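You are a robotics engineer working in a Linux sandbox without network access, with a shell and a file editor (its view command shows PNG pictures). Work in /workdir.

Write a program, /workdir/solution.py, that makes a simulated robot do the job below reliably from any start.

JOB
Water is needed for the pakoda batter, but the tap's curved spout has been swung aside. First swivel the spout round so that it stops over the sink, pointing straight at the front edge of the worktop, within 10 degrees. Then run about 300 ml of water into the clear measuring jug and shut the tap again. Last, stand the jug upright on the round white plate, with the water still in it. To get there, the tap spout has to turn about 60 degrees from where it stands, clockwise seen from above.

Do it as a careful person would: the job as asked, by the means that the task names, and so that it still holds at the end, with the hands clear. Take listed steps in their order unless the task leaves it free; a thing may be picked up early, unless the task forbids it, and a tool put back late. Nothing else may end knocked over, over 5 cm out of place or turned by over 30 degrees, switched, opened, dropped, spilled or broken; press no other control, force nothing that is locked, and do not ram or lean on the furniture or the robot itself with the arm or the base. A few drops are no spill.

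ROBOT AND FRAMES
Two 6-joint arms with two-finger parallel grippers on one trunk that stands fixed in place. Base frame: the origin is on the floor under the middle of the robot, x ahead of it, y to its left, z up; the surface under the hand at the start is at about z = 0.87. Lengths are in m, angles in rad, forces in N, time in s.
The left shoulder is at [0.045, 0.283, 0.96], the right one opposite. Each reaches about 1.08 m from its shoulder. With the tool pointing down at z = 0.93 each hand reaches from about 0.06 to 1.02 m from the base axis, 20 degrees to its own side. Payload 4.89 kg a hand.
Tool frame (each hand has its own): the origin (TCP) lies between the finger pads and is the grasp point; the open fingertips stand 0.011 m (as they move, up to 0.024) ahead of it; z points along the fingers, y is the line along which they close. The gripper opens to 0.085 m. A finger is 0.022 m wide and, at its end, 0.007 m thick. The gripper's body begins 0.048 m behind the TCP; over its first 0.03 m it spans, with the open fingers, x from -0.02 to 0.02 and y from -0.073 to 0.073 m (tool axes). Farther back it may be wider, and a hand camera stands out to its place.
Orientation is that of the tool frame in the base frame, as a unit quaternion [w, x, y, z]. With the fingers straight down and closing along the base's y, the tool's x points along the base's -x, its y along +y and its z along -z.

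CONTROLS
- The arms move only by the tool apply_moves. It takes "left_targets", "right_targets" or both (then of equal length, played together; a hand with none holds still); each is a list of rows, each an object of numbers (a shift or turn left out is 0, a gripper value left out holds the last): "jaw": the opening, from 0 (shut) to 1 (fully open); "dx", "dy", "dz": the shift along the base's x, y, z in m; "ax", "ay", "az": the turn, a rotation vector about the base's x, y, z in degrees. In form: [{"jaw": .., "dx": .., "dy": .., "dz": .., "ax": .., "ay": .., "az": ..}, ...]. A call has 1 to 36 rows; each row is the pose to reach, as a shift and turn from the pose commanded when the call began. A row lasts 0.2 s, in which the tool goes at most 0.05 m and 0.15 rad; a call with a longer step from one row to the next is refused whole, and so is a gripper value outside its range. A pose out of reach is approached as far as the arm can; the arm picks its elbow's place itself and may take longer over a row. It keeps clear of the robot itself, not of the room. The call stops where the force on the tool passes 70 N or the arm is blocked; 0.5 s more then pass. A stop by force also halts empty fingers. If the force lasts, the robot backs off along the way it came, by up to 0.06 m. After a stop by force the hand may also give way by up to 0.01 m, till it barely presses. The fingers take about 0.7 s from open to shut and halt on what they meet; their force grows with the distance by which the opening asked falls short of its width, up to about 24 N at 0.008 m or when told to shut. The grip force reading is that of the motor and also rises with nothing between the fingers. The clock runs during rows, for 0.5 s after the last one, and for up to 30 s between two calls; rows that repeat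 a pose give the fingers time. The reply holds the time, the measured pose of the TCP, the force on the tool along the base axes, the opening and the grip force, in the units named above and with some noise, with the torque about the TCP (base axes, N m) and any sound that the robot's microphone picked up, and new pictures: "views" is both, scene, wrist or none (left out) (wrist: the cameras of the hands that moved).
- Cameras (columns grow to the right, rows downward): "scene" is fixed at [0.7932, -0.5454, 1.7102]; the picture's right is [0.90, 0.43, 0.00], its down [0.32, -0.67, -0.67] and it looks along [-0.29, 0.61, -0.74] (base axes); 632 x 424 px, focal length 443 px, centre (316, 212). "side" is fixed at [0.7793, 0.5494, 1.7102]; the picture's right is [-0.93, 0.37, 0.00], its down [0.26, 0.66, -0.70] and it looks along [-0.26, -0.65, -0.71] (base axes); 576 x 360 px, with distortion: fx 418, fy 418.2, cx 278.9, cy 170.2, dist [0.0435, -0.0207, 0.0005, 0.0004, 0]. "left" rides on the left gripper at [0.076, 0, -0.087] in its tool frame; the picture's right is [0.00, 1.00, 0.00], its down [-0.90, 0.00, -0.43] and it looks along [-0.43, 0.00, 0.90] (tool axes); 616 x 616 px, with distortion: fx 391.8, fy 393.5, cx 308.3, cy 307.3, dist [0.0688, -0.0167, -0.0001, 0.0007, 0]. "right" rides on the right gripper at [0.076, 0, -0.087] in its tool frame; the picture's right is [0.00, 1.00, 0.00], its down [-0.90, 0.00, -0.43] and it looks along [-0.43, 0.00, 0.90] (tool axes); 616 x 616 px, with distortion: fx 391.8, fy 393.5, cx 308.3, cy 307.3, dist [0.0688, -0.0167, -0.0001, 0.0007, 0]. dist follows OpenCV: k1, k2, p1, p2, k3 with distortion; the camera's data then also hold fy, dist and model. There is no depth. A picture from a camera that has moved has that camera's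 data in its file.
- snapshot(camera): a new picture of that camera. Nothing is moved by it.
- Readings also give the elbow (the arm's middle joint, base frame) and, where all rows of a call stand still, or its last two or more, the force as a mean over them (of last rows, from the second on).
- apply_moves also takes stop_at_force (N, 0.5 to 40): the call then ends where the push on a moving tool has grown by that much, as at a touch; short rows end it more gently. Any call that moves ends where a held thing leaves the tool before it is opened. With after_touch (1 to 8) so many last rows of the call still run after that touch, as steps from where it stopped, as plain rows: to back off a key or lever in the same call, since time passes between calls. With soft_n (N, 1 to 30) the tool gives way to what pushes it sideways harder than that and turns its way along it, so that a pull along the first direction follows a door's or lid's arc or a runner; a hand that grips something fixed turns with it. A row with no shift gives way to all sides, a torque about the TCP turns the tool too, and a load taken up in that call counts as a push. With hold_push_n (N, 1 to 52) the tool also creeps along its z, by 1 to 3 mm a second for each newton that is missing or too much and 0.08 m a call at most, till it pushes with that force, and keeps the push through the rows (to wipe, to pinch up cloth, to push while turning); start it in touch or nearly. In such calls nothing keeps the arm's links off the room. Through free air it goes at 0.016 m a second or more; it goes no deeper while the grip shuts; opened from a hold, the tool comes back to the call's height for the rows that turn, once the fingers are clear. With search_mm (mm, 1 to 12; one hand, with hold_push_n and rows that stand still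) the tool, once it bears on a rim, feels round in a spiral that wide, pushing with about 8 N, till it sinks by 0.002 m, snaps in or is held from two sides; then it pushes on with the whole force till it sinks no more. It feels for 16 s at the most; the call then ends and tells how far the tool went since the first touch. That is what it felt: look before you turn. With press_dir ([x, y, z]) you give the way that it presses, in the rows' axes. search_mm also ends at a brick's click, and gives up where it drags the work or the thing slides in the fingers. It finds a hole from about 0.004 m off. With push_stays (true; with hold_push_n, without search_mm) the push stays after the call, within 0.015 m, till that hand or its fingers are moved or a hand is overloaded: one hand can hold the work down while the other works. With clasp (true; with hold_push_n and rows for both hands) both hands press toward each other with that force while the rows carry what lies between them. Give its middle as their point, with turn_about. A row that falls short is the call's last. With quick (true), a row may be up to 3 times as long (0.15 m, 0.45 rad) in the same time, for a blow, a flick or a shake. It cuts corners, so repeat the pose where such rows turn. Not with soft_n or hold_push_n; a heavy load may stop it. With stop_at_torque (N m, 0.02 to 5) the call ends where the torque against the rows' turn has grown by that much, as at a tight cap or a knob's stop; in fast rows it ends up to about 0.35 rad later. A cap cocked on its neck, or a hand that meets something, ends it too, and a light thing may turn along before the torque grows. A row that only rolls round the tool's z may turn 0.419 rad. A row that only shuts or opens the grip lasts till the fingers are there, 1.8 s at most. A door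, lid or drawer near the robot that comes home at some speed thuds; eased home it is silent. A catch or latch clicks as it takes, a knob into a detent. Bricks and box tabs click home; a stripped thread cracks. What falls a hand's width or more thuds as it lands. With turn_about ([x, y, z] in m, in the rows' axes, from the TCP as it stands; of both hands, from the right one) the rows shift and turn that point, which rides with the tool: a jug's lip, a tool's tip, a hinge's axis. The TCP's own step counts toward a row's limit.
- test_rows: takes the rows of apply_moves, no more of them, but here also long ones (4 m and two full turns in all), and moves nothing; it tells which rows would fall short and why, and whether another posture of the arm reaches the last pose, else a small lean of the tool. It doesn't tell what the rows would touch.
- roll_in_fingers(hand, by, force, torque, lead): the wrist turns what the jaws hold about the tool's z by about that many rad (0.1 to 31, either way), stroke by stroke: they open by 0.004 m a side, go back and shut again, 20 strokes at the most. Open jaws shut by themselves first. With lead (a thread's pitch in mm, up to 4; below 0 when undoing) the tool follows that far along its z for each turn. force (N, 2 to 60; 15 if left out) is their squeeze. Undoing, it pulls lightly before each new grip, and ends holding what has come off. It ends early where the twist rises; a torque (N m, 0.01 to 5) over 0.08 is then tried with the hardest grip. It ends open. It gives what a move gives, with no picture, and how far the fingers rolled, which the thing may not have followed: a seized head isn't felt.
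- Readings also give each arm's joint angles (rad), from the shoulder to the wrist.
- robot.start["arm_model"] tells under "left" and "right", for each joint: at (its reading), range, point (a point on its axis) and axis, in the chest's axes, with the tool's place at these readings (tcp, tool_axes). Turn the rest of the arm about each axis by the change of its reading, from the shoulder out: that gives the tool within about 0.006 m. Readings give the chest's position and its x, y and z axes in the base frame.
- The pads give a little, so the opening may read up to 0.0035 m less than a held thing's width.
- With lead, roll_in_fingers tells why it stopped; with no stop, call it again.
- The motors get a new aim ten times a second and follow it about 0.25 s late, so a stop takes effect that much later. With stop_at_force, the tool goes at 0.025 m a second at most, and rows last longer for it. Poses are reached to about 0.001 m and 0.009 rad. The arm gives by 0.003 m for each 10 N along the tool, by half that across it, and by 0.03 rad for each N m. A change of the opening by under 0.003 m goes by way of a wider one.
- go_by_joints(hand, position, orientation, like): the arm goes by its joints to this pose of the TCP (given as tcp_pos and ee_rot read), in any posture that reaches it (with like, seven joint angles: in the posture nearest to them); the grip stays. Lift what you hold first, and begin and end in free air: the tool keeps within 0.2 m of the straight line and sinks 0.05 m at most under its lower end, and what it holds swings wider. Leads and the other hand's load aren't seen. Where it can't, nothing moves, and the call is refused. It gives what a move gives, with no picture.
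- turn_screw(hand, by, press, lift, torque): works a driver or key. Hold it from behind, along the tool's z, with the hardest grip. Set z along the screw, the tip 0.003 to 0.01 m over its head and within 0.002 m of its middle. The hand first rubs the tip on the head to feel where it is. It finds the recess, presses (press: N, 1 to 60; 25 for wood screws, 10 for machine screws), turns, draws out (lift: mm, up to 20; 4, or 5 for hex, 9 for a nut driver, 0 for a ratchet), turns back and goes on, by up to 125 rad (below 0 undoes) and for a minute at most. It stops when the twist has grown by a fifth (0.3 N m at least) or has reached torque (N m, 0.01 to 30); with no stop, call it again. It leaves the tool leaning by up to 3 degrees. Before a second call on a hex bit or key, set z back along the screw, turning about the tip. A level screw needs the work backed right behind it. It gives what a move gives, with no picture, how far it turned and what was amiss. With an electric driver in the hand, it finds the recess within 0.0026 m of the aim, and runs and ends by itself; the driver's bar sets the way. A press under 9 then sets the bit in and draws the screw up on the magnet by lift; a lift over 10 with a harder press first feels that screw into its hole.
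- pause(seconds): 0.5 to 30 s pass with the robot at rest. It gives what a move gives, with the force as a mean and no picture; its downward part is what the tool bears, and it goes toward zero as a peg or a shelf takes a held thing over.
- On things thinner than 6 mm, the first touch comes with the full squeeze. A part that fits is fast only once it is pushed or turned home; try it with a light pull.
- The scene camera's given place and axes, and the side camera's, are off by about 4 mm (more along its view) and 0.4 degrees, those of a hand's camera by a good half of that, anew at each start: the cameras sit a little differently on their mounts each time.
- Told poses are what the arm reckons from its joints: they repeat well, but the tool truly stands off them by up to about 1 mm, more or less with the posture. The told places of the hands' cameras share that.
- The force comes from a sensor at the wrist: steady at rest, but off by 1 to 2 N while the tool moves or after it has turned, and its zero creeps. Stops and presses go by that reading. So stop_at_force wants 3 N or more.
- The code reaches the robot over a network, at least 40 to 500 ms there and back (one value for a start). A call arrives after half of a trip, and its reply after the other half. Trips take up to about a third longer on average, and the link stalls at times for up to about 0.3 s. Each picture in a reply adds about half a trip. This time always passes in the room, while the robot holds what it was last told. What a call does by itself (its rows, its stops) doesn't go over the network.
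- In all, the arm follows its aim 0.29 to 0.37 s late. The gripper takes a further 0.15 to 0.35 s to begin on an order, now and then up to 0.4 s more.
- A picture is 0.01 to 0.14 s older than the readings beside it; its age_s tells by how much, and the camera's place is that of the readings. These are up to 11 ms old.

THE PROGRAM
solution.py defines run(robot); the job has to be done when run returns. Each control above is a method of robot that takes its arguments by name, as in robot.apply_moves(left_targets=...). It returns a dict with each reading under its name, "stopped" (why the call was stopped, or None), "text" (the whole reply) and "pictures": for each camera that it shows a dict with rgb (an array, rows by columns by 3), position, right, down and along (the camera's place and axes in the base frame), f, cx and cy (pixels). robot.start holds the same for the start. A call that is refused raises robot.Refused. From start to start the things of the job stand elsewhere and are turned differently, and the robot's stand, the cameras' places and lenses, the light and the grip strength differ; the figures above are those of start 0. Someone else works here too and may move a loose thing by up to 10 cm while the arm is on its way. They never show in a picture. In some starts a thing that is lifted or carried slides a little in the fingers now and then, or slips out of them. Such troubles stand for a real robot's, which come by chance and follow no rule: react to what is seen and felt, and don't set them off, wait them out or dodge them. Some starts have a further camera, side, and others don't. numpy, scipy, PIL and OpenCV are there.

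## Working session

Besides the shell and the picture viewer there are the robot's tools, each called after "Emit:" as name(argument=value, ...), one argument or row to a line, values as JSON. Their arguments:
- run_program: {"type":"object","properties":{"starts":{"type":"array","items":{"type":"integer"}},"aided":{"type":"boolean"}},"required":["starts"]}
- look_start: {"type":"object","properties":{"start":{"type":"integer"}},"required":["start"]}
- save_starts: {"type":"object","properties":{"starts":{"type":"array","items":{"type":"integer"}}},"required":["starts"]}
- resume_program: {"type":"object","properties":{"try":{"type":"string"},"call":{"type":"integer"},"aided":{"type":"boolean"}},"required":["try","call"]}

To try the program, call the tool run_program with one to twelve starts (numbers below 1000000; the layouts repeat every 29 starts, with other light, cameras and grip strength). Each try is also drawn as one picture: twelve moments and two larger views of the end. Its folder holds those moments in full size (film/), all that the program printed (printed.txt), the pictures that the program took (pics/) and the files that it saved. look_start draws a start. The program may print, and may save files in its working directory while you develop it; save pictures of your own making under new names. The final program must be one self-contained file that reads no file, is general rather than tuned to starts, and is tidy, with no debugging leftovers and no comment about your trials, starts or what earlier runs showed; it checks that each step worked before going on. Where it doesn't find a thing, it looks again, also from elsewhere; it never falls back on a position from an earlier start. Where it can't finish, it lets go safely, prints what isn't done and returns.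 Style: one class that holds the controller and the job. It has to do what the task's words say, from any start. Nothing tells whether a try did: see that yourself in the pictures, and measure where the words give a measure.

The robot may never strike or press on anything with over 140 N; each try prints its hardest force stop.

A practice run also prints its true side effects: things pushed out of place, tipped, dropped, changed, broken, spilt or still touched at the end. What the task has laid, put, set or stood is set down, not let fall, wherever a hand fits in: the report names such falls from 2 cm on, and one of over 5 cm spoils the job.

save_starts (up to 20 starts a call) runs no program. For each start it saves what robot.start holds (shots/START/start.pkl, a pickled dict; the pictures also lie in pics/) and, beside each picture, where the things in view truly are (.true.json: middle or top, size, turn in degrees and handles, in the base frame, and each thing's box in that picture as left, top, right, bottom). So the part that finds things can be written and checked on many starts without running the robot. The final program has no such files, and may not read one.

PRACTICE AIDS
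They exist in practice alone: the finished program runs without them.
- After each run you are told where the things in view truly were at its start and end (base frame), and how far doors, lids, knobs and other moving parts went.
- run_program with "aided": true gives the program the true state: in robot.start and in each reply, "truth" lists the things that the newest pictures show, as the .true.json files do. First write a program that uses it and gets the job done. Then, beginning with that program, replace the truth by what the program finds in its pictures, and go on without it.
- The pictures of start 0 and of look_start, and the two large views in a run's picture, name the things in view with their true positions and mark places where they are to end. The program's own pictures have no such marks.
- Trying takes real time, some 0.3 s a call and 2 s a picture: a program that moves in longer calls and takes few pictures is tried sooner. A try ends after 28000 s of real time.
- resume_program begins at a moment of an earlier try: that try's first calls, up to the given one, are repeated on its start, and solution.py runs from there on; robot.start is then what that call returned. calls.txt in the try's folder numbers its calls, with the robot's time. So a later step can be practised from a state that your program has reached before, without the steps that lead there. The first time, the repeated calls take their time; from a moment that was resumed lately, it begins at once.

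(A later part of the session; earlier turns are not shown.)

View /workdir/runs/022_start3/film.png

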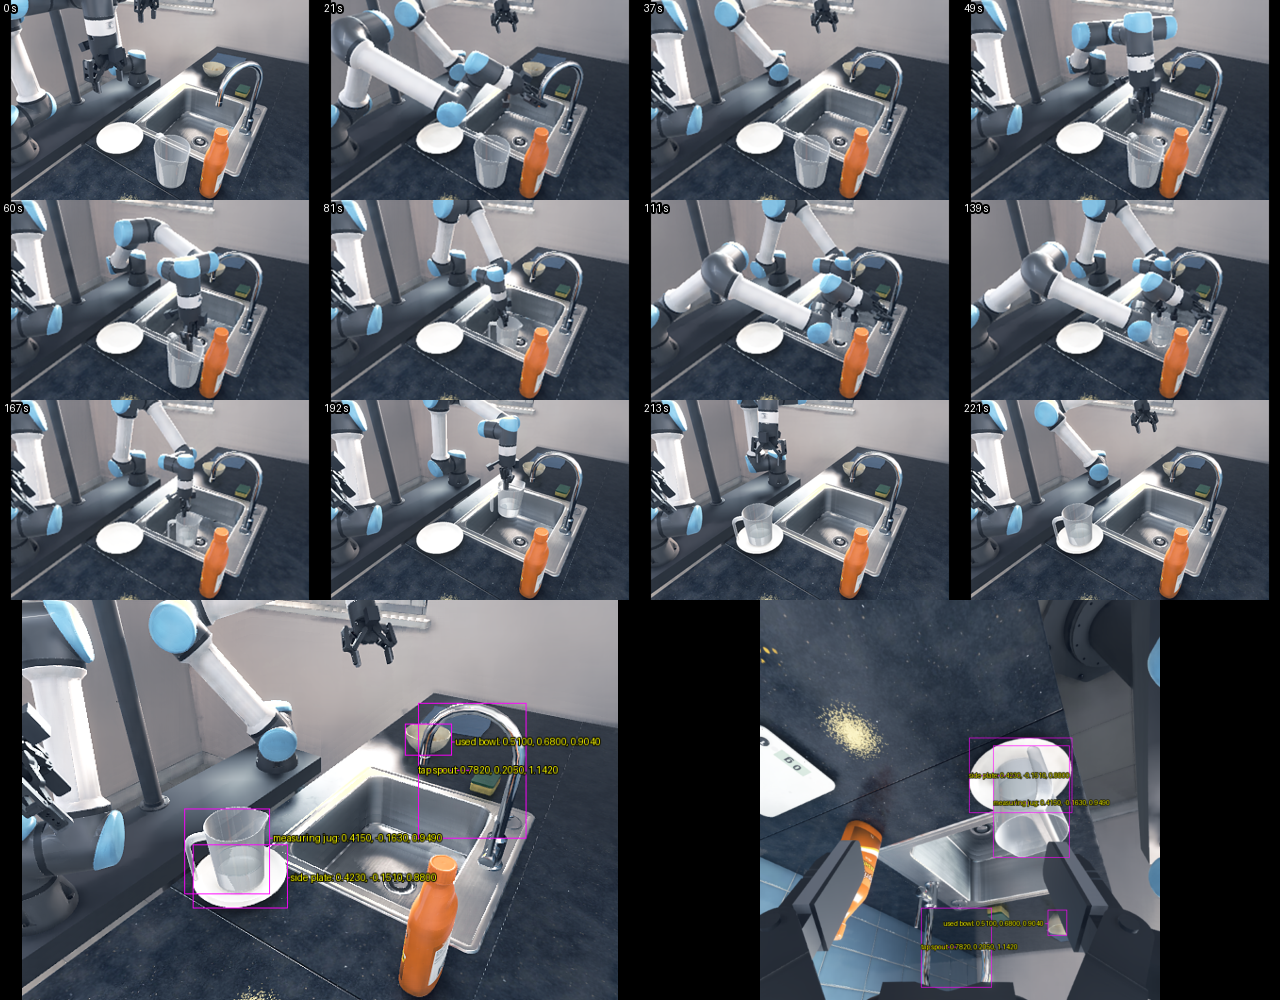

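```bash
cd /workdir/dev; wc -l main.py; cmp main.py ../solution.py && echo same; sed -n 1,330p main.py
```

```text
1044 main.py
same
"""Swivel the tap's spout over the sink, run 300 ml into the jug and stand the jug on the plate.

Things are found by fitting their outlines to the edges in the pictures. The right hand turns
the spout and works the lever. The left hand pinches the jug's wall at the rim, and its camera
follows the jug in the fingers and reads the water level. Lengths are in m, angles in degrees.
"""
from types import SimpleNamespace

import cv2
import numpy as np
from scipy.ndimage import gaussian_filter1d
from scipy.spatial.transform import Rotation

UP = np.array([0.0, 0.0, 1.0])
WORKTOP_Z = 0.87
WANTED_ML = 300.0

# The robot.
SHOULDERS = {"left": np.array([0.06, 0.42, 0.96]), "right": np.array([0.06, -0.42, 0.96])}
TOOL_DOWN = np.diag([-1.0, 1.0, -1.0])
CAMERA_PLACE = np.array([0.076, 0.0, -0.087])
CAMERA_LEAN = 25.5
FULL_OPENING = 0.085
MAX_ROWS = 36

# The sink unit, in the tap's frame: origin on the worktop under the spout's pivot, x toward the wall.
SPOUT_REACH = 0.19
SPOUT_BEND_Z = 0.253
SPOUT_OUTLET_Z = 0.204
PIPE_RADIUS = 0.011
LEVER_HUB = np.array([0.0, -0.0585, 0.052])
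LEVER_PIN = np.array([[0.0, 0.0, 0.02], [0.0, -0.006, 0.10]])
LEVER_OPEN = 20.0
LEVER_STOP_FORCE = 13.0  # N, more than the lever's friction
SINK_MIDDLE = np.array([-0.239, 0.0])
SINK_HALF_SIZE = np.array([0.185, 0.228])
SINK_FLOOR_Z = -0.172
BESIDE_SINK = (-0.56, 0.0), (-0.8, -0.15)
IN_SINK = (-0.38, -0.1), (-0.18, 0.19)
SINK_ENTRY = np.array([-0.26, -0.065, 0.0])
FLOW_GUESS = 0.35  # ml for each degree of the lever and each row that it stays there

# The jug, in its own frame: origin in the middle of its foot, x toward the handle.
JUG_HEIGHT = 0.145
JUG_MARK_HEIGHTS = (0.003, 0.0195, 0.0355, 0.051, 0.0655, 0.0795)
JUG_MARK_ML = (0.0, 125.0, 250.0, 375.0, 500.0, 625.0)
WATER_LEVELS = np.arange(0.006, 0.075, 0.00025)
PINCH_RADIUS = 0.057
PINCHES = (90, 0.026), (80, 0.025), (70, 0.023), (60, 0.019), (50, 0.016), (42, 0.014)  # pitch, depth under the rim
CARRY_HEIGHT = 0.035

PLATE_RADIUS = 0.10
PLATE_RIM_Z = 0.019
PLATE_FLAT_Z = 0.006

FINE = 0.001  # tolerance at which a finished fit is judged


# ---------------------------------------------------------------- geometry

def unit(vector):
    vector = np.asarray(vector, float)
    return vector / (np.linalg.norm(vector, axis=-1, keepdims=True) + 1e-12)


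def turn(axis, degrees):
    """Rotation matrix, or a stack of them, about the x, y or z axis."""
    vectors = np.asarray(degrees, float)[..., None] * np.eye(3)["xyz".index(axis)]
    return Rotation.from_rotvec(vectors, degrees=True).as_matrix()


def wrap(degrees):
    return (degrees + 180.0) % 360.0 - 180.0


def bearing_of(vector):
    return np.degrees(np.arctan2(vector[1], vector[0]))


def lean_of(direction):
    return np.degrees(np.arctan2(np.hypot(direction[0], direction[1]), direction[2]))


def compose(outer, inner):
    """Poses are pairs of a position and a rotation matrix."""
    return outer[0] + outer[1] @ inner[0], outer[1] @ inner[1]


def inverse(pose):
    return -pose[1].T @ pose[0], pose[1].T


def raised(pose, height):
    return pose[0] + height * UP, pose[1]


def drawn_back(pose, distance):
    return pose[0] - distance * pose[1][:, 2], pose[1]


def pointing(heading, pitch):
    """Tool rotation with the fingers along this heading, pitched down, and the camera underneath."""
    return turn("z", heading) @ turn("y", pitch - 90) @ TOOL_DOWN


def camera_pose(eye, target):
    """Tool pose that puts the hand's camera at eye and has it look at target."""
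    sight = unit(target - eye)
    rotation = pointing(bearing_of(sight), np.degrees(np.arcsin(-sight[2])) + CAMERA_LEAN)
    return eye - rotation @ CAMERA_PLACE, rotation


def wrist_joints(hand, pose):
    """Places of the wrist's three joints at this pose; the last one is at the forearm's end."""
    side = 1 if hand == "left" else -1
    wrist = drawn_back(pose, 0.242)[0]
    outward = wrist - SHOULDERS[hand]
    swing = np.degrees(np.arcsin(min(0.1333 / np.hypot(outward[0], outward[1]), 1.0)))
    across = turn("z", bearing_of(outward) + side * swing)[:, 1]
    middle = wrist - 0.0997 * unit(np.cross(pose[1][:, 2], across))
    return np.array([wrist, middle, middle + side * 0.1333 * across])


def reach_margin(hand, pose):
    """How much further the arm could stretch at this pose."""
    return 0.817 - np.linalg.norm(wrist_joints(hand, pose)[2] - SHOULDERS[hand])


def interpolate(start, waypoints, step):
    poses = []
    for end in waypoints:
        shift = end[0] - start[0]
        spin = Rotation.from_matrix(end[1] @ start[1].T).as_rotvec()
        count = int(np.ceil(max(np.linalg.norm(shift) / step, np.linalg.norm(spin) / 0.12, 1)))
        poses += [(start[0] + share * shift, Rotation.from_rotvec(share * spin).as_matrix() @ start[1])
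                  for share in np.arange(1, count + 1) / count]
        start = end
    return poses


def grid(*axes):
    return np.stack(np.meshgrid(*axes, indexing="ij"), -1).reshape(-1, len(axes))


def span(half_width, step):
    count = int(round(half_width / step))
    return step * np.arange(-count, count + 1)


# ---------------------------------------------------------------- pictures

def make_view(picture):
    """Camera model of a picture, with its thin edges as weighted double-angle vectors."""
    rgb = np.asarray(picture["rgb"], np.float32)
    smooth = cv2.GaussianBlur(rgb, (0, 0), 1.1) * np.float32(230 / max(np.percentile(rgb, 97), 60))
    gx = cv2.Sobel(smooth, cv2.CV_32F, 1, 0) / 8
    gy = cv2.Sobel(smooth, cv2.CV_32F, 0, 1) / 8
    cos2, sin2 = (gx * gx - gy * gy).mean(2), 2 * (gx * gy).mean(2)
    power, normal = np.hypot(cos2, sin2), np.arctan2(sin2, cos2) / 2
    rows, cols = np.indices(power.shape, dtype=np.float32)
    ridge = np.ones(power.shape, bool)
    for side in (1, -1):
        ridge &= power >= cv2.remap(power, cols + side * np.cos(normal), rows + side * np.sin(normal),
                                    cv2.INTER_LINEAR, borderMode=cv2.BORDER_REPLICATE)
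    weight = ridge / (power + 2.5 ** 2)
    return SimpleNamespace(
        rgb=rgb, edges=np.dstack([cos2 * weight, sin2 * weight]).astype(np.float32), blurred={},
        eye=np.array(picture["position"], float),
        axes=np.array([picture["right"], picture["down"], picture["along"]], float),
        focal=np.array([picture["f"], picture.get("fy", picture["f"])], float),
        centre=np.array([picture["cx"], picture["cy"]], float),
        dist=np.array(picture.get("dist", np.zeros(5)), float))


def project(view, points):
    """Pixels of base-frame points; points outside the lens's field land far off the picture."""
    local = (points - view.eye) @ view.axes.T
    depth = np.maximum(local[..., 2], 1e-3)
    x, y = local[..., 0] / depth, local[..., 1] / depth
    r2 = np.minimum(x * x + y * y, 2.5)
    k1, k2, p1, p2, k3 = view.dist
    gain = 1 + r2 * (k1 + r2 * (k2 + r2 * k3))
    u = x * gain + 2 * p1 * x * y + p2 * (r2 + 2 * x * x)
    v = y * gain + 2 * p2 * x * y + p1 * (r2 + 2 * y * y)
    return np.where((r2 < 2.5)[..., None], np.stack([u, v], -1) * view.focal + view.centre, -1e3)


def sample(image, pixels):
    """Bilinear look-up at a 2-D array of pixels; zero outside the image."""
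    return cv2.remap(image, pixels.astype(np.float32), None, cv2.INTER_LINEAR)


def edge_match(view, points, tangents, blur):
    """How well each outline point lies on an edge of its own direction (about 0 to 1)."""
    if blur not in view.blurred:
        view.blurred[blur] = cv2.GaussianBlur(view.edges, (0, 0), blur) * np.float32(blur * np.sqrt(2 * np.pi))
    pixels = project(view, points)
    along = unit(project(view, points + 0.001 * tangents) - pixels)
    found = sample(view.blurred[blur], pixels)
    tx, ty = along[..., 0], along[..., 1]
    return np.clip(found[..., 0] * (ty * ty - tx * tx) - 2 * found[..., 1] * tx * ty, -0.3, 1.1)


# ---------------------------------------------------------------- outlines
# An outline maps eye positions (n, 3) in a thing's own frame to a list of (points, tangents).

def curve(points):
    points = np.asarray(points, float)
    return points, unit(np.gradient(points, axis=-2))


def round_points(bearings, radius, height):
    bearings, radius, height = np.broadcast_arrays(np.radians(bearings), radius, height)
    return np.stack([radius * np.cos(bearings), radius * np.sin(bearings), height], -1)


def rectangle(x0, x1, y0, y1, height, corner):
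    return ([curve(np.linspace([x0 + corner, y, height], [x1 - corner, y, height], 14)) for y in (y0, y1)]
            + [curve(np.linspace([x, y0 + corner, height], [x, y1 - corner, height], 14)) for x in (x0, x1)])


def tube(eyes, centres, radius):
    """Both silhouettes of a tube; radius may be three half-axes."""
    centres, tangents = curve(centres)
    across = unit(np.cross(tangents, centres - eyes[:, None]))
    offset = across * np.linalg.norm(across * radius, axis=-1, keepdims=True)
    return [(centres + offset, tangents), (centres - offset, tangents)]


def riser_line():
    return np.linspace([0, 0, 0.10], [0, 0, SPOUT_BEND_Z], 10)


def spout_line():
    angle, bend = np.radians(np.linspace(20, 180, 22)), SPOUT_REACH / 2
    arc = np.stack([bend * (np.cos(angle) - 1), 0 * angle, SPOUT_BEND_Z + bend * np.sin(angle)], -1)
    drop = np.linspace([-SPOUT_REACH, 0, SPOUT_BEND_Z - 0.01], [-SPOUT_REACH, 0, SPOUT_OUTLET_Z + 0.005], 4)
    return np.vstack([riser_line(), arc, drop])


def sink_outline(eyes):
    return (rectangle(-0.460, 0.047, -0.269, 0.268, 0.002, 0.03)
            + rectangle(-0.424, -0.054, -0.231, 0.228, 0.004, 0.05) + tube(eyes, riser_line(), PIPE_RADIUS))


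def spout_outline(eyes):
    return tube(eyes, spout_line(), PIPE_RADIUS)


def lever_outline(eyes):
    return tube(eyes, np.linspace(*LEVER_PIN, 24), np.linspace(0.0048, 0.0036, 24)[:, None])


def plate_outline(eyes):
    return [curve(round_points(np.arange(0, 360, 7.5), PLATE_RADIUS, PLATE_RIM_Z))]


def jug_radius(height):
    return 0.0502 + 0.009 * height / JUG_HEIGHT


def jug_curve(bearings, radius, height, lip=0.011):
    """Curve on the jug, bulging at the pouring lip opposite the handle."""
    bulge = np.sin(np.clip(1 - np.abs(wrap(bearings - 180)) / 35, 0, 1) * np.pi / 2) ** 2
    bulge = bulge * np.clip((height - 0.11) / (JUG_HEIGHT - 0.11), 0, 1) ** 2
    return curve(round_points(bearings, radius + lip * bulge, height))


def jug_wall(eyes, lip=0.011):
    """The two side silhouettes and the near part of the foot."""
    facing = bearing_of(eyes.T)[:, None]
    ratio = jug_radius(eyes[:, 2]) / np.hypot(eyes[:, 0], eyes[:, 1])
    half = np.degrees(np.arccos(np.clip(ratio, -1, 0.95)))[:, None]
    heights = np.linspace(0.008, 0.125, 14)
    return ([jug_curve(facing + side * half, jug_radius(heights), heights, lip) for side in (1, -1)]
            + [jug_curve(facing + half * np.linspace(-1, 1, 18), 0.0498, 0.001)])


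def jug_body_outline(eyes):
    """The jug without handle and lip, the same from all sides."""
    return jug_wall(eyes, 0.0) + [jug_curve(np.arange(0, 360, 10.0), 0.0596, JUG_HEIGHT, 0.0)]


def jug_outline(eyes):
    handle = [[0.066, 0, 0.131], [0.074, 0, 0.131], [0.082, 0, 0.129], [0.089, 0, 0.124], [0.093, 0, 0.116]]
    handle += [[0.0935, 0, z] for z in np.linspace(0.106, 0.032, 9)]
    return (jug_wall(eyes) + [jug_curve(np.arange(0, 360, 6.0), 0.0596, JUG_HEIGHT)]
            + tube(eyes, handle, np.array([0.0055, 0.0115, 0.0055])))


def held_jug_outline(eyes):
    """What the hand's own camera sees of the jug in its fingers: the wall and the near rim."""
    facing = bearing_of(eyes.T)[:, None]
    return jug_wall(eyes) + [jug_curve(facing + np.linspace(-57, 57, 32), 0.058, JUG_HEIGHT),
                             jug_curve(facing + np.linspace(-92, 92, 26), 0.0596, JUG_HEIGHT - 0.001)]


# ---------------------------------------------------------------- fitting

def placed(outline, view, positions, rotations):
    """Base-frame points and tangents of an outline, for a stack of poses."""
    parts = outline(np.einsum("nji,nj->ni", rotations, view.eye - positions))
    points, tangents = (
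        np.concatenate([np.broadcast_to(part[k], (len(positions),) + part[0].shape[-2:]) for part in parts], 1)
        @ rotations.transpose(0, 2, 1) for k in (0, 1))
    return points + positions[:, None], tangents


def match(views, outline, positions, rotations, tolerance):
    """Mean edge match for each view and pose, forgiving errors of about `tolerance`."""
    scores = np.zeros((len(views), len(positions)))
    for index, view in enumerate(views):
        wanted = tolerance * view.focal[0] / max(np.linalg.norm(positions.mean(0) - view.eye), 0.2)
        blur = min((1.2, 2.0, 3.2, 5.0, 8.0, 13.0), key=lambda size: abs(np.log(size / wanted)))
        for first in range(0, len(positions), 1000):
            block = slice(first, first + 1000)
            points, tangents = placed(outline, view, positions[block], rotations[block])
            scores[index, block] = edge_match(view, points, tangents, blur).mean(1)
    return scores


def fit(views, outline, pose_of, candidates, spread, tolerance, keep=1, likely=np.inf):
    """Refine the best few candidates from coarse to fine; return the best parameters and their match.

    pose_of maps parameters (n, k) to positions and rotations. `likely` gives, for each parameter,
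    the distance from zero that is cheap; the default prefers none.
    """
    def score(parameters, forgiven):
        penalty = 0.004 * ((parameters / likely) ** 2).sum(1)
        return match(views, outline, *pose_of(parameters), forgiven).mean(0) - penalty
```

```bash
cd /workdir/dev; sed -n 330,700p main.py
```

```text
        return match(views, outline, *pose_of(parameters), forgiven).mean(0) - penalty

    candidates, spread = np.atleast_2d(candidates), np.asarray(spread, float)
    ranks = score(candidates, tolerance)
    random = np.random.default_rng(0)
    results = []
    for _ in range(min(keep, len(candidates))):
        best, cover = candidates[ranks.argmax()], np.diag(spread ** 2)
        ranks[(np.abs(candidates - best) <= 2.5 * spread).all(1)] = -np.inf
        for scale in np.geomspace(1.0, 0.1, 12):
            trials = random.multivariate_normal(best, cover, 50 * len(spread))
            elite = trials[np.argsort(-score(trials, tolerance * scale))[:5 * len(spread)]]
            cover = 0.35 * cover + 0.65 * (elite - best).T @ (elite - best) / len(elite)
            best = elite.mean(0)
        results.append(best)
    best = results[score(np.array(results), 2 * FINE).argmax()]
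    return best, match(views, outline, *pose_of(best[None]), FINE).mean()


def locate(views, outline, height, candidates):
    """Find a thing that stands at this height; candidates hold x, y and perhaps a turn.

    The cameras disagree by a few millimetres, so after a joint search each view is fitted alone.
    Returns the weighted mean of those fits and the match in each view.
    """
    def pose_of(parameters):
        turns = parameters[:, 2] if parameters.shape[1] > 2 else np.zeros(len(parameters))
        return np.column_stack([parameters[:, :2], np.full(len(parameters), height)]), turn("z", turns)

    spread = np.array([0.008, 0.008, 1.5])[:np.shape(candidates)[1]]
    joint, _ = fit(views, outline, pose_of, candidates, spread, 0.008, keep=4)
    fits, scores = map(np.array, zip(*[fit([view], outline, pose_of, joint, spread / 2, 0.004) for view in views]))
    distances = np.array([np.linalg.norm(view.eye - [joint[0], joint[1], height]) for view in views])
    weights = np.clip(scores - 0.2, 1e-3, 0.3) ** 2 / (0.003 + 0.006 * distances) ** 2
    return weights @ fits / weights.sum(), scores


def best_turn(views, outline, pose, axis, angles, slack=0.006, tolerance=0.002):
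    """The turn about the pose's own axis that fits best, each view being free to shift by `slack`."""
    shifts = span(slack, slack / 2)
    trials = grid(angles, shifts, shifts, shifts[1:-1])
    scores = match(views, outline, pose[0] + trials[:, 1:], pose[1] @ turn(axis, trials[:, 0]), tolerance)
    profile = scores.reshape(len(views), len(angles), -1).max(2).mean(0)
    return angles[profile.argmax()], profile.max()


def water_in(view, jug):
    """Millilitres in the jug, from where its far wall turns from white to teal; None with no clear line."""
    eye, upright = jug[1].T @ (view.eye - jug[0]), jug[1][2]
    bearings = bearing_of(eye) + np.arange(135, 226.0)
    heights = WATER_LEVELS[:, None] - round_points(bearings, 0.051, 0.0) @ upright / upright[2]
    points = jug[0] + round_points(bearings, jug_radius(heights) - 0.0017, heights) @ jug[1].T
    redness = np.log(sample(view.rgb, project(view, points)) + 5) @ [1.0, -0.5, -0.5]
    steps = 7.5 * gaussian_filter1d(gaussian_filter1d(redness, 3, axis=1), 3, axis=0, order=1, mode="nearest")
    profile = np.median(steps, axis=1)
    level = WATER_LEVELS[profile.argmax()]
    rival = profile[np.abs(WATER_LEVELS - level) > 0.004].max()
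    if profile.max() < max(0.005, 2 * rival):
        return None
    return float(np.interp(level, JUG_MARK_HEIGHTS, JUG_MARK_ML))


def lever_angles(dose):
    """Lever angles, row by row, that open and shut the tap and add up to `dose` degrees."""
    for count in range(1, MAX_ROWS - 4):
        rows = np.arange(count)
        angles = np.minimum(LEVER_OPEN, 7.0 * np.minimum(rows + 1, count - rows))
        if angles.sum() >= dose:
            break
    return angles * min(1.0, dose / angles.sum())


class JugFiller:
    """The controller and the job. A step that fails raises RuntimeError."""

    def __init__(self, robot):
        self.robot = robot
        self.reply = robot.start
        self.commanded = {hand: self.pose(hand) for hand in SHOULDERS}
        self.room_cameras = [name for name in ("scene", "side") if name in robot.start["pictures"]]
        self.tap = None         # pose of the tap's frame
        self.plate = None       # middle of the plate's flat
        self.hold = None        # how the jug sits in the left hand, while it does
        self.missed_bearings = []  # sides of the jug on which a grip has just failed
        self.on_lever = False
        self.lever_home = -5.0  # aim that presses the lever against its stop
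        self.tap_was_opened = False
        self.water = 0.0        # ml in the jug
        self.flow = FLOW_GUESS
        self.done = {"turn the spout": False, "run 300 ml into the jug": False, "shut the tap": True,
                     "stand the jug on the plate": False}

    # ------------------------------------------------------------ controller

    def pose(self, hand):
        w, x, y, z = self.reply[hand + "_ee_rot"]
        return np.array(self.reply[hand + "_tcp_pos"], float), Rotation.from_quat([x, y, z, w]).as_matrix()

    def rows(self, hand, poses, jaw=None):
        origin, rows = self.commanded[hand], []
        for position, rotation in poses:
            spin = Rotation.from_matrix(rotation @ origin[1].T).as_rotvec(degrees=True)
            row = dict(zip(("dx", "dy", "dz", "ax", "ay", "az"), map(float, [*(position - origin[0]), *spin])))
            rows.append(row if jaw is None else dict(row, jaw=jaw / FULL_OPENING))
        return {hand + "_targets": rows}

    def can_reach(self, hand, poses):
        return "fall short" not in self.robot.test_rows(**self.rows(hand, poses))["text"]

    def play(self, hand, poses, jaw=None, **options):
        """Send one call of rows; tell whether it ran to its end."""
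        self.reply = self.robot.apply_moves(**self.rows(hand, poses, jaw), **options)
        finished = not self.reply["stopped"] and "out of reach" not in self.reply["text"]
        self.commanded[hand] = poses[-1] if finished else self.pose(hand)
        return finished

    def move(self, hand, *waypoints, step=0.04, jaw=None, touch=None):
        """Go through the waypoints; with `touch` (N), stop at a touch and tell whether there was one."""
        poses = interpolate(self.commanded[hand], waypoints, step)
        poses.append(poses[-1])
        options = {} if touch is None else {"stop_at_force": touch}
        for first in range(0, len(poses), MAX_ROWS):
            if not self.play(hand, poses[first:first + MAX_ROWS], jaw, **options):
                break
        self.commanded[hand] = self.pose(hand)
        if self.reply["stopped"] and touch is not None:
            return True
        if self.reply["stopped"]:
            raise RuntimeError(f"the {hand} hand was stopped: {self.reply['stopped']}")
        if np.linalg.norm(self.pose(hand)[0] - poses[-1][0]) > 0.02:
            raise RuntimeError(f"the {hand} hand fell short of its aim")
        return False

    def set_jaw(self, hand, opening):
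        self.play(hand, [self.commanded[hand]] * 3, opening)
        return self.reply[hand + "_gripper_width"]

    def pause(self, seconds):
        self.reply = self.robot.pause(seconds=seconds)

    def look(self, *cameras):
        return [make_view(self.robot.snapshot(camera=name)["pictures"][name]) for name in cameras]

    def aim_camera(self, hand, eye, target):
        """Look at target from eye, or from as near to it as the arm comfortably reaches."""
        for _ in range(40):
            if reach_margin(hand, camera_pose(eye, target)) >= 0.02:
                break
            eye = eye + 0.01 * unit((SHOULDERS[hand] - eye) * [1, 1, 0])
        self.move(hand, camera_pose(eye, target), jaw=FULL_OPENING)

    def at_tap(self, x, y, z):
        return self.tap[0] + self.tap[1] @ [x, y, z]

    def from_tap(self, position):
        return (position - self.tap[0]) @ self.tap[1]

    def inside_sink(self, position):
        """Level distance from the sink's nearest wall; negative outside."""
        return (SINK_HALF_SIZE - np.abs(self.from_tap(position)[..., :2] - SINK_MIDDLE)).min(-1)

    def over_sink(self, position):
        return self.inside_sink(position) > 0

    def watch_tap(self, shift=0.0):
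        self.aim_camera("left", self.at_tap(-0.52, 0.25 - shift, 0.38 + shift / 2), self.at_tap(-0.12, -0.03, 0.12))

    def watch_worktop(self, shift=0.0):
        eye = np.array([0.36, -0.52, 1.27]) + shift * np.array([1.0, -0.6, 0.6])
        self.aim_camera("right", eye, self.at_tap(-0.31, -0.375, 0.03))

    # ------------------------------------------------------------ the spout

    def find_tap(self):
        views = [make_view(picture) for picture in self.robot.start["pictures"].values()]
        places = grid(np.arange(0.65, 1.15, 0.012), np.arange(-0.2, 0.6, 0.012), span(9, 3))
        for side in (0.25, 0.05, 0.45):
            found, scores = locate(views, sink_outline, WORKTOP_Z, places)
            if scores.max() > 0.3:
                self.tap = np.array([found[0], found[1], WORKTOP_Z]), turn("z", found[2])
                self.watch_tap()
                views = self.look("left") + views
                found, scores = locate(views, sink_outline, WORKTOP_Z, [found])
                if scores[0] > 0.3:
                    self.tap = np.array([found[0], found[1], WORKTOP_Z]), turn("z", found[2])
                    return
            self.aim_camera("left", np.array([0.38, side + 0.1, 1.38]), np.array([0.72, side, WORKTOP_Z]))
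            views = self.look("left", *self.room_cameras)
        raise RuntimeError("the sink was not found")

    def spout_angle(self):
        """Degrees by which the spout stands anticlockwise from pointing at the front edge."""
        for shift in (0.06, 0.12, 0.0):
            views = self.look("left", "right", *self.room_cameras)
            angle, score = best_turn(views, spout_outline, self.tap, "z", span(99, 1.5))
            if score > 0.35:
                return angle
            self.watch_tap(shift)
        raise RuntimeError("the spout was not found")

    def spout_grip(self, angle):
        pipe = self.at_tap(*turn("z", angle) @ [-SPOUT_REACH, 0, SPOUT_BEND_Z - 0.015])
        return drawn_back((pipe, self.tap[1] @ pointing(20 + angle / 3, 32)), 0.004)

    def turn_spout(self, good_enough):
        """Take the pipe loosely between the fingers and lead it round its pivot, unless it stands well."""
        self.watch_tap()
        self.watch_worktop()
        angle = self.spout_angle()
        for _ in range(3):
            if abs(angle) <= good_enough:
                break
            self.move("right", drawn_back(self.spout_grip(angle), 0.12), jaw=FULL_OPENING)
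            if not self.move("right", self.spout_grip(angle), touch=10):
                self.set_jaw("right", 2 * PIPE_RADIUS + 0.004)
                arc = np.linspace(angle, -0.7 * np.sign(angle), 2 + int(abs(angle) / 5))
                self.move("right", *map(self.spout_grip, arc[1:]))
                self.set_jaw("right", FULL_OPENING)
            self.move("right", drawn_back(self.pose("right"), 0.12))
            angle = self.spout_angle()
        self.watch_worktop()
        self.done["turn the spout"] = abs(angle) <= 8
        if not self.done["turn the spout"]:
            raise RuntimeError(f"the spout still stands {angle:.0f} degrees off")
        print(f"The spout stands {angle:.1f} degrees from straight.")

    # ------------------------------------------------------------ finding the jug and the plate

    def places(self, xs, ys):
        """A grid of places given in the tap's frame, as base-frame x and y."""
        return self.tap[0][:2] + grid(np.arange(*xs, 0.012), np.arange(*ys, 0.012)) @ self.tap[1][:2, :2].T

    def find_plate(self, *hands):
        for shift in (0.08, 0.16, 0.0):
            views = self.look(*hands, *self.room_cameras)
            found, scores = locate(views, plate_outline, WORKTOP_Z, self.places(*BESIDE_SINK))
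            if np.sort(scores)[-2:].mean() > 0.45:
                self.plate = np.array([found[0], found[1], WORKTOP_Z + PLATE_FLAT_Z])
                return
            self.watch_worktop(shift)
        raise RuntimeError("the plate was not found")

    def jug_at(self, views, foot, within=0.012, least_match=0.22):
        """The jug's exact foot if it stands upright at about this one, else None."""
        nearby = foot[:2] + grid(span(0.024, 0.006), span(0.024, 0.006))
        found, scores = locate(views, jug_body_outline, foot[2], nearby)
        if scores.max() > least_match and np.linalg.norm(found - foot[:2]) < within:
            return np.append(found, foot[2])
        return None

    def jug_anywhere(self, views):
        """Foot of the upright jug on the worktop, on the plate or in the sink, or None."""
        for height, area in ((WORKTOP_Z, BESIDE_SINK), (WORKTOP_Z + SINK_FLOOR_Z, IN_SINK)):
            found, scores = locate(views, jug_body_outline, height, self.places(*area))
            if scores.max() > 0.45:
                on_plate = self.plate is not None and np.linalg.norm(found - self.plate[:2]) < PLATE_RADIUS
                return np.append(found, self.plate[2] if on_plate else height)
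        return None

    def find_jug(self):
        """Pose of the standing jug, found from afar and then taken with the left camera close above it."""
        for shift in (0.0, 0.0, 0.08, 0.16, 0.0):
            self.watch_worktop(shift)
            foot = self.jug_anywhere(self.look("right", "left", *self.room_cameras))
            if foot is None:
                self.watch_tap(shift + 0.08)
                continue
            eye = self.at_tap(-0.45, 0.1, 0.33) if self.over_sink(foot) else foot + self.tap[1] @ [-0.19, 0.14, 0.36]
            self.aim_camera("left", eye, foot + 0.07 * UP)
            views = self.look("left", "right", "scene")
            foot = self.jug_at(views[:1], foot, 0.02, 0.3)
            if foot is not None:
                handle, _ = best_turn(views, jug_outline, (foot, np.eye(3)), "z", np.arange(-180, 180, 4.0))
                return foot, turn("z", handle)
        raise RuntimeError("the jug was not found standing upright")

    # ------------------------------------------------------------ holding the jug

    def clearance(self, pose):
        """Gap between the left hand, with its camera and wrist, and the spout or the sink's rim."""
        knuckles = [[0, 0.05, -0.045], [0, -0.05, -0.045]]
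        on_tool = np.vstack([knuckles, CAMERA_PLACE, np.linspace([0, 0, -0.07], [0, 0, -0.28], 8)])
        parts = np.vstack([pose[0] + on_tool @ pose[1].T, wrist_joints("left", pose)[1:]])
        radii = np.array([0.025, 0.025, 0.035, *np.linspace(0.045, 0.06, 8), 0.07, 0.07])
        to_spout = np.linalg.norm(self.from_tap(parts)[:, None] - spout_line(), axis=2).min(1) - PIPE_RADIUS
        to_rim = np.hypot(self.inside_sink(parts).clip(0), (parts[:, 2] - WORKTOP_Z).clip(0))
        return (np.minimum(to_spout, to_rim) - radii).min()

    def plan_pinch(self, jug):
        """Pose of the hand in the jug's frame: as steep as the arm reaches, clear of handle, lip and fittings."""
        handle = bearing_of(jug[1][:, 0])
        bearings = np.arange(60, 335 if self.over_sink(jug[0]) else 235, 5)
        for pitch, depth in PINCHES:
            choices = []
            for bearing, side in grid(bearings, [1, -1]):
                free_wall = abs(wrap(2 * (bearing - handle))) / 2
                heading = wrap(bearing + 90 * side)
                if free_wall < 52 or not -140 <= heading <= 60 or (side < 0 and bearing > 180):
                    continue
                at_wall = np.array([PINCH_RADIUS, 0, JUG_HEIGHT - depth]), turn("y", 4) @ pointing(90 * side, pitch)
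                hand = compose((jug[0], turn("z", bearing)), at_wall)
                margin = reach_margin("left", raised(hand, 0.07))
                gap = min(self.clearance(raised(hand, height)) for height in (0.0, 0.07, 0.14))
                if margin > 0.02 and gap > 0.005:
                    misses = sum(abs(wrap(bearing - missed)) < 30 for missed in self.missed_bearings)
                    merit = (1000 * min(margin, 0.05) + 500 * min(gap, 0.04) - 30 * misses
                             - 0.1 * abs(heading + 40) + 0.3 * min(free_wall, 75))
                    choices.append((merit, compose(inverse(jug), hand)))
            if choices:
                return max(choices, key=lambda choice: choice[0])[1]
        raise RuntimeError("the jug stands out of the left hand's reach")

    def fit_in_hand(self, view, seat, candidates, spread, likely):
        """The jug's pose in the tool frame, as a shift and turn about the fingers from `seat`, and its match."""
        hand = self.pose("left")

        def pose_of(parameters):
            spins = Rotation.from_rotvec(parameters[:, 3:], degrees=True).as_matrix()
            return hand[0] + (spins @ seat[0] + parameters[:, :3]) @ hand[1].T, hand[1] @ spins @ seat[1]

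        best, score = fit([view], held_jug_outline, pose_of, candidates, spread, 0.003, 3, np.array(likely))
        position, rotation = pose_of(best[None])
        return compose(inverse(hand), (position[0], rotation[0])), score

    def settle_over(self, jug, pinch):
        """Bring the open fingers over the rim; return the jug's pose as seen from there, None if it has left."""
        self.move("left", raised(compose(jug, pinch), 0.07), jaw=0.04)
        for _ in range(4):
            foot = self.jug_at(self.look("left"), jug[0])
            if foot is None:
                return None
            steady, jug = np.linalg.norm(foot - jug[0]) < 0.003, (foot, jug[1])
            if steady:
                return jug
        return None

    def pinch(self, jug):
        """Try to take the jug by its wall; tell whether that worked."""
        pinch = self.plan_pinch(jug)
        jug = self.settle_over(jug, pinch)
        if jug is None:
            return False
        hand = compose(jug, pinch)
        self.move("left", raised(hand, 0.055))
        if not self.move("left", hand, touch=6) and 0.002 < self.set_jaw("left", 0) < 0.012:
            offsets = span(0.006, 0.003)
            seen, score = self.fit_in_hand(
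                self.look("left")[0], inverse(pinch), grid(offsets, offsets, offsets, [0], [0], span(8, 4)),
                [0.002, 0.0015, 0.002, 1, 1, 1.5], [0.004, 0.003, 0.004, 1.5, 1.5, 5])
            if score > 0.3:
                self.hold = SimpleNamespace(planned=inverse(pinch), first_seen=seen, seen=seen)
                self.missed_bearings = []
                return True
        self.missed_bearings.append(bearing_of(hand[0] - jug[0]))
        self.release_jug()
        return False

    def pick_jug(self, jug=None):
        """Take the jug from straight above, which lets the camera see the water in it.

        A jug that stands too far away for that is taken with a leaning hand and first stood in the sink.
        """
        for _ in range(7):
            gripped, jug = self.pinch(jug or self.find_jug()), None
            if not gripped:
                self.move("left", raised(self.pose("left"), 0.06))
                continue
            foot = self.held_jug()[0]
            self.move("left", raised(self.pose("left"), CARRY_HEIGHT), step=0.012)
            self.check_hold()
            if self.grip_is_poor():
```

```bash
cd /workdir/dev; sed -n 700,1050p main.py
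```

```text
            if self.grip_is_poor():
                jug = self.set_jug_down(foot)
            elif lean_of(-self.pose("left")[1][:, 2]) > 8 and not self.over_sink(foot):
                jug = self.stand_jug_in_sink()
            else:
                return
        raise RuntimeError("the jug could not be gripped")

    def jug_in_hand(self):
        """The jug's pose in the tool frame: as it was gripped, with the slide seen since."""
        return compose(compose(self.hold.seen, inverse(self.hold.first_seen)), self.hold.planned)

    def held_jug(self):
        return compose(self.pose("left"), self.jug_in_hand())

    def check_hold(self):
        """See that the jug is still in the fingers and follow its slide there; return the picture used.

        It may have crept, slid, or slid to the fingertips, where its weight swings its foot under the hand.
        """
        view = self.look("left")[0]
        if self.reply["left_gripper_width"] < 0.0015:
            raise RuntimeError("the jug has left the fingers")
        creep = np.array([0.0007, 0.0007, 0.0007, 0.7, 0.7, 0.7])
        crept, crept_score = self.fit_in_hand(view, self.hold.seen, np.zeros(6), creep, creep)
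        slides = grid(span(0.009, 0.003), [0], np.arange(-0.006, 0.025, 0.003), [0], span(10, 2), span(3, 3))
        slid = self.fit_in_hand(view, self.hold.seen, slides,
                                [0.002, 0.0007, 0.002, 0.7, 1.5, 1.5], [0.005, 0.001, 0.01, 1.5, 4, 3])
        tilts = np.sign(self.hold.planned[0][1]) * np.arange(4, 17, 2)
        swings = grid(span(0.008, 0.004), [0], np.arange(0.018, 0.045, 0.003), tilts, span(6, 3), [0])
        swung = self.fit_in_hand(view, self.hold.first_seen, swings,
                                 [0.002, 0.001, 0.002, 1, 1.5, 1.5], [0.005, 0.002, 0.04, 12, 4, 3])
        moved, moved_score = max(slid, swung, key=lambda fitted: fitted[1])
        if moved_score > max(crept_score + 0.08, 0.5):
            self.hold.seen = moved
        elif crept_score > 0.3:
            self.hold.seen = crept
        return view

    def grip_is_poor(self):
        """Whether the jug has slid far toward the fingertips or turned far in the fingers."""
        shift, spin = compose(self.hold.seen, inverse(self.hold.first_seen))
        poor = shift[2] > 0.013 or Rotation.from_matrix(spin).magnitude() > np.radians(10)
        if poor:
            print(f"The jug has slid {1000 * shift[2]:.0f} mm in the fingers and is gripped anew.")
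        return poor

    def hand_for(self, foot, facing=None):
        """Hand pose that has the jug upright at `foot`, with the hand on the side given by `facing`."""
        if facing is None:
            position, rotation = self.held_jug()
            facing = bearing_of(self.pose("left")[0] - position - JUG_HEIGHT * rotation[:, 2])
        hand = inverse(self.jug_in_hand())
        return compose((foot, turn("z", facing - bearing_of(hand[0]))), hand)

    def carry(self, *feet, facing=None):
        """Carry the upright jug through these places, first making good any height that it has lost."""
        x, y, z = self.held_jug()[0]
        lifted = self.hand_for(np.array([x, y, max(z, feet[0][2])]))
        self.move("left", lifted, *[self.hand_for(foot, facing) for foot in feet], step=0.025)
        self.check_hold()

    def set_jug_down(self, place):
        """Lower the jug, which hangs just above this place, until it stands; let go and return its pose."""
        self.move("left", self.hand_for(place + 0.014 * UP), step=0.008)
        if not self.move("left", self.hand_for(place - 0.024 * UP), step=0.002, touch=4):
            raise RuntimeError("the jug touched nothing on its way down")
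        foot, rotation = self.held_jug()
        self.release_jug()
        return np.append(foot[:2], place[2]), turn("z", bearing_of(rotation[:, 0]))

    def release_jug(self):
        self.set_jaw("left", 0.04)
        self.hold = None
        self.move("left", raised(self.pose("left"), 0.08), step=0.02)

    def sink_facing(self):
        """Side of the jug on which the hand stays clear of the spout and of the other arm."""
        jug_side = self.jug_in_hand()[0][1] > 0
        return bearing_of(self.tap[1][:, 0]) + (190 if jug_side else 140)

    def lower_into_sink(self):
        foot = self.held_jug()[0]
        if not self.over_sink(foot):
            x, y, _ = self.from_tap(foot)
            if x > -0.18:
                self.carry(self.at_tap(-0.18, y, CARRY_HEIGHT))
            self.carry(self.at_tap(*SINK_ENTRY + CARRY_HEIGHT * UP), facing=self.sink_facing())
        self.carry(self.at_tap(*SINK_ENTRY + (SINK_FLOOR_Z + 0.03) * UP), facing=self.sink_facing())

    def stand_jug_in_sink(self):
        self.lower_into_sink()
        return self.set_jug_down(self.at_tap(*SINK_ENTRY + SINK_FLOOR_Z * UP))

    def renew_poor_grip(self):
        if self.grip_is_poor():
            self.pick_jug(self.stand_jug_in_sink())

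    # ------------------------------------------------------------ the water

    def bring_under_tap(self):
        if not self.over_sink(self.held_jug()[0]):
            self.lower_into_sink()
        below_outlet = self.at_tap(-SPOUT_REACH, 0, SINK_FLOOR_Z + 0.03)
        for _ in range(4):
            self.renew_poor_grip()
            facing = self.sink_facing()
            self.carry(below_outlet + turn("z", facing) @ [0.022, 0, 0], facing=facing)
            foot, rotation = self.held_jug()
            aside = np.linalg.norm((foot + JUG_HEIGHT * rotation[:, 2] - below_outlet)[:2])
            if aside < 0.032 and foot[2] > below_outlet[2] - 0.013 and lean_of(rotation[:, 2]) < 4:
                return
        raise RuntimeError("the jug does not hang upright under the spout")

    def lever_grip(self, angle):
        """Right hand's pose on the lever's pin; the hand keeps its pitch and rolls with the pin."""
        pin = self.tap[1] @ turn("y", -angle) @ UP
        for pitch in (30, 26, 22):
            fingers = self.tap[1] @ pointing(33, pitch)
            shut = self.at_tap(*LEVER_HUB + [0, -0.0065, 0.085]), fingers
            if reach_margin("right", drawn_back(shut, 0.01)) > 0.015:
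                break
        closing = unit(np.cross(pin, fingers[:, 2]))
        rotation = np.column_stack([np.cross(closing, fingers[:, 2]), closing, fingers[:, 2]])
        return drawn_back((self.at_tap(*LEVER_HUB + [0, -0.0065, 0]) + 0.085 * pin, rotation), 0.01)

    def lever_angle(self):
        """How far the lever stands open, seen by the right hand in front of it."""
        for back in (0.07, 0.13, 0.10):
            hub = self.at_tap(*LEVER_HUB), self.tap[1]
            angle, score = best_turn(self.look("right"), lever_outline, hub, "y", np.arange(-42, 1, 1.0), 0.008, FINE)
            if score > 0.45:
                return -angle
            self.move("right", drawn_back(self.lever_grip(0), back))
        raise RuntimeError("the lever was not found")

    def lever_standby(self):
        return raised(drawn_back(self.lever_grip(0), 0.25), 0.05)

    def face_lever(self):
        """Bring the right hand before the lever and return the lever's angle."""
        self.move("right", self.lever_standby(), drawn_back(self.lever_grip(0), 0.1), jaw=0.048)
        return self.lever_angle()

    def take_lever(self, angle):
        if self.move("right", self.lever_grip(angle), touch=10):
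            self.move("right", drawn_back(self.pose("right"), 0.1))
            raise RuntimeError("the right hand met something on its way to the lever")
        self.on_lever = True
        if not 0.006 < self.set_jaw("right", 0) < 0.018:
            raise RuntimeError("the lever is not between the fingers")

    def work_lever(self, angles):
        """Lead the lever through these angles and press it shut, all in one call."""
        stroke = [self.lever_grip(angle) for angle in [0.0, *angles, 0.0] + [self.lever_home] * 3]
        if not self.can_reach("right", stroke):
            raise RuntimeError("the right arm has no room to work the lever")
        self.tap_was_opened, self.done["shut the tap"] = True, False
        if not self.play("right", stroke):
            raise RuntimeError("the lever's stroke was cut short")
        if not self.lever_is_home():
            self.press_lever_shut()

    def lever_is_home(self):
        return np.dot(self.reply["right_ft_force"], self.tap[1][:, 0]) < -LEVER_STOP_FORCE

    def press_lever_shut(self):
        """Press a little further each time, until the lever's stop is felt."""
        for angle in np.arange(self.lever_home, -10.0, -2.0):
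            self.play("right", interpolate(self.commanded["right"], [self.lever_grip(angle)] * 3, 0.01))
            if self.lever_is_home():
                self.lever_home = angle
                return

    def leave_lever(self):
        self.set_jaw("right", 0.048)
        self.on_lever = False
        self.move("right", drawn_back(self.lever_grip(0), 0.1))

    def shut_lever(self, seen_angle):
        """Take the lever, whose angle a picture tells only roughly, and press it home."""
        self.take_lever(seen_angle if seen_angle >= 10 else 2.0)
        self.press_lever_shut()
        self.leave_lever()

    def read_jug(self):
        """The water seen in the held jug (ml or None) and the hand's load (g, with a drifting zero)."""
        self.pause(1.5)
        load = -self.reply["left_mean force"][2] / 9.81 * 1000
        view = self.check_hold()
        return water_in(view, compose(self.pose("left"), self.hold.seen)), load

    def run_water(self):
        """Open the tap in timed spells that aim a little short, reading the level after each."""
        _, load = self.read_jug()
        self.take_lever(0)
        for _ in range(6):
            missing = WANTED_ML - self.water
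            if missing < 12:
                break
            angles = lever_angles(missing * (0.6 if missing > 200 else 0.95) / self.flow)
            self.work_lever(angles)
            before, expected = self.water, self.flow * angles.sum()
            self.water += expected
            seen, new_load = self.read_jug()
            weighed, load = before + new_load - load, new_load
            if seen is not None and min(abs(seen - self.water), abs(seen - weighed)) < 70:
                self.water = seen
            elif abs(weighed - self.water) > 90:
                self.water = max(weighed, 0.0)
            if expected > 80:
                if self.water - before < 0.2 * expected:
                    raise RuntimeError("no water runs into the jug")
                self.flow = (self.water - before) / angles.sum()
        if self.water < WANTED_ML - 25:
            raise RuntimeError(f"the jug holds only about {self.water:.0f} ml")

    def make_sure_tap_is_shut(self):
        """The lever has to stand upright and the level has to stay."""
        for _ in range(3):
            before, _ = self.read_jug()
            angle = self.lever_angle()
            self.pause(2.0)
            after, _ = self.read_jug()
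            rising = None not in (before, after) and after - before > 7
            if after is not None and after > self.water + 25:
                self.water = after
            if angle < 10 and not rising:
                self.done["shut the tap"] = True
                return
            self.shut_lever(angle)
        raise RuntimeError("the tap does not shut")

    def fill_jug(self):
        self.bring_under_tap()
        try:
            self.face_lever()
            self.run_water()
            self.leave_lever()
            self.make_sure_tap_is_shut()
        finally:
            self.withdraw_from_lever()
        print(f"The jug holds about {self.water:.0f} ml and the tap is shut.")

    def withdraw_from_lever(self):
        if self.on_lever:
            self.press_lever_shut()
            self.leave_lever()
        self.move("right", self.lever_standby())

    # ------------------------------------------------------------ the plate

    def jug_is_on_plate(self):
        """Look from the side whether the jug stands upright in the middle of the plate."""
        for shift in (0.0, 0.1):
            self.watch_worktop(shift)
            self.find_plate("right", "left")
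            if self.jug_at(self.look("right", "left", "scene"), self.plate, 0.02, 0.4) is not None:
                return True
        return False

    def stand_jug_on_plate(self):
        self.watch_worktop()
        self.renew_poor_grip()
        height = WORKTOP_Z + PLATE_RIM_Z + 0.028
        foot = self.held_jug()[0]
        if self.over_sink(foot):
            entry = self.at_tap(*SINK_ENTRY)
            self.carry(*[np.array([entry[0], entry[1], z]) for z in (foot[2], height)], facing=self.sink_facing())
        self.find_plate("right")
        for _ in range(5):
            self.carry(np.array([self.plate[0], self.plate[1], height]))
            before = self.plate
            self.find_plate("right", "left")
            hanging = self.held_jug()
            if np.linalg.norm(self.plate - before) < 0.006 and np.linalg.norm((hanging[0] - before)[:2]) < 0.006:
                break
        self.set_jug_down(self.plate)
        self.aim_camera("left", self.plate + self.tap[1] @ [-0.06, 0.22, 0.38], self.plate + 0.05 * UP)
        if not self.jug_is_on_plate():
            raise RuntimeError("the jug does not stand in the middle of the plate")
        print("The jug stands on the plate.")

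    # ------------------------------------------------------------ the job

    def put_jug_aside(self):
        """Stand a jug that is still held on what lies below it, and lift the left hand clear."""
        if self.hold is not None and self.reply["left_gripper_width"] > 0.0015:
            foot = self.held_jug()[0]
            floor = WORKTOP_Z + (SINK_FLOOR_Z if self.over_sink(foot) else 0.0)
            self.move("left", raised(self.pose("left"), floor - 0.03 - foot[2]), step=0.003, touch=4)
        if self.hold is not None:
            self.release_jug()
        position, rotation = self.pose("left")
        if self.tap is not None and self.over_sink(position) and position[2] < WORKTOP_Z + 0.15:
            self.move("left", (self.at_tap(-0.36, 0.0, 0.12), rotation), (self.at_tap(-0.42, 0.05, 0.25), rotation))

    def shut_tap_if_in_doubt(self):
        if self.done["shut the tap"]:
            return
        try:
            if not self.on_lever:
                self.shut_lever(self.face_lever())
                self.done["shut the tap"] = self.lever_angle() < 10
        finally:
            self.withdraw_from_lever()

    def do_job(self):
        """Do the steps in their order, as far as they are not found done already."""
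        if self.tap is None:
            self.find_tap()
        self.turn_spout(good_enough=4)
        self.pick_jug()
        if self.tap_was_opened:
            self.water = self.read_jug()[0] or 0.0
        if self.water < WANTED_ML - 25:
            self.done["run 300 ml into the jug"] = False
            self.fill_jug()
        self.done["run 300 ml into the jug"] = abs(self.water - WANTED_ML) < 40
        self.stand_jug_on_plate()
        self.done["stand the jug on the plate"] = True

    def attempt(self, step, **arguments):
        try:
            step(**arguments)
            return True
        except (RuntimeError, self.robot.Refused) as trouble:
            print(f"Trouble: {trouble}.")
            return False

    def run(self):
        for _ in range(4):
            if self.attempt(self.do_job):
                self.attempt(self.turn_spout, good_enough=8)
                break
            self.attempt(self.put_jug_aside)
            self.attempt(self.shut_tap_if_in_doubt)
            if self.hold is not None or self.on_lever:
                break
        left_over = [step for step, done in self.done.items() if not done]
        print("Not done: " + ", ".join(left_over) + "." if left_over else "The job is done.")


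def run(robot):
    JugFiller(robot).run()
```

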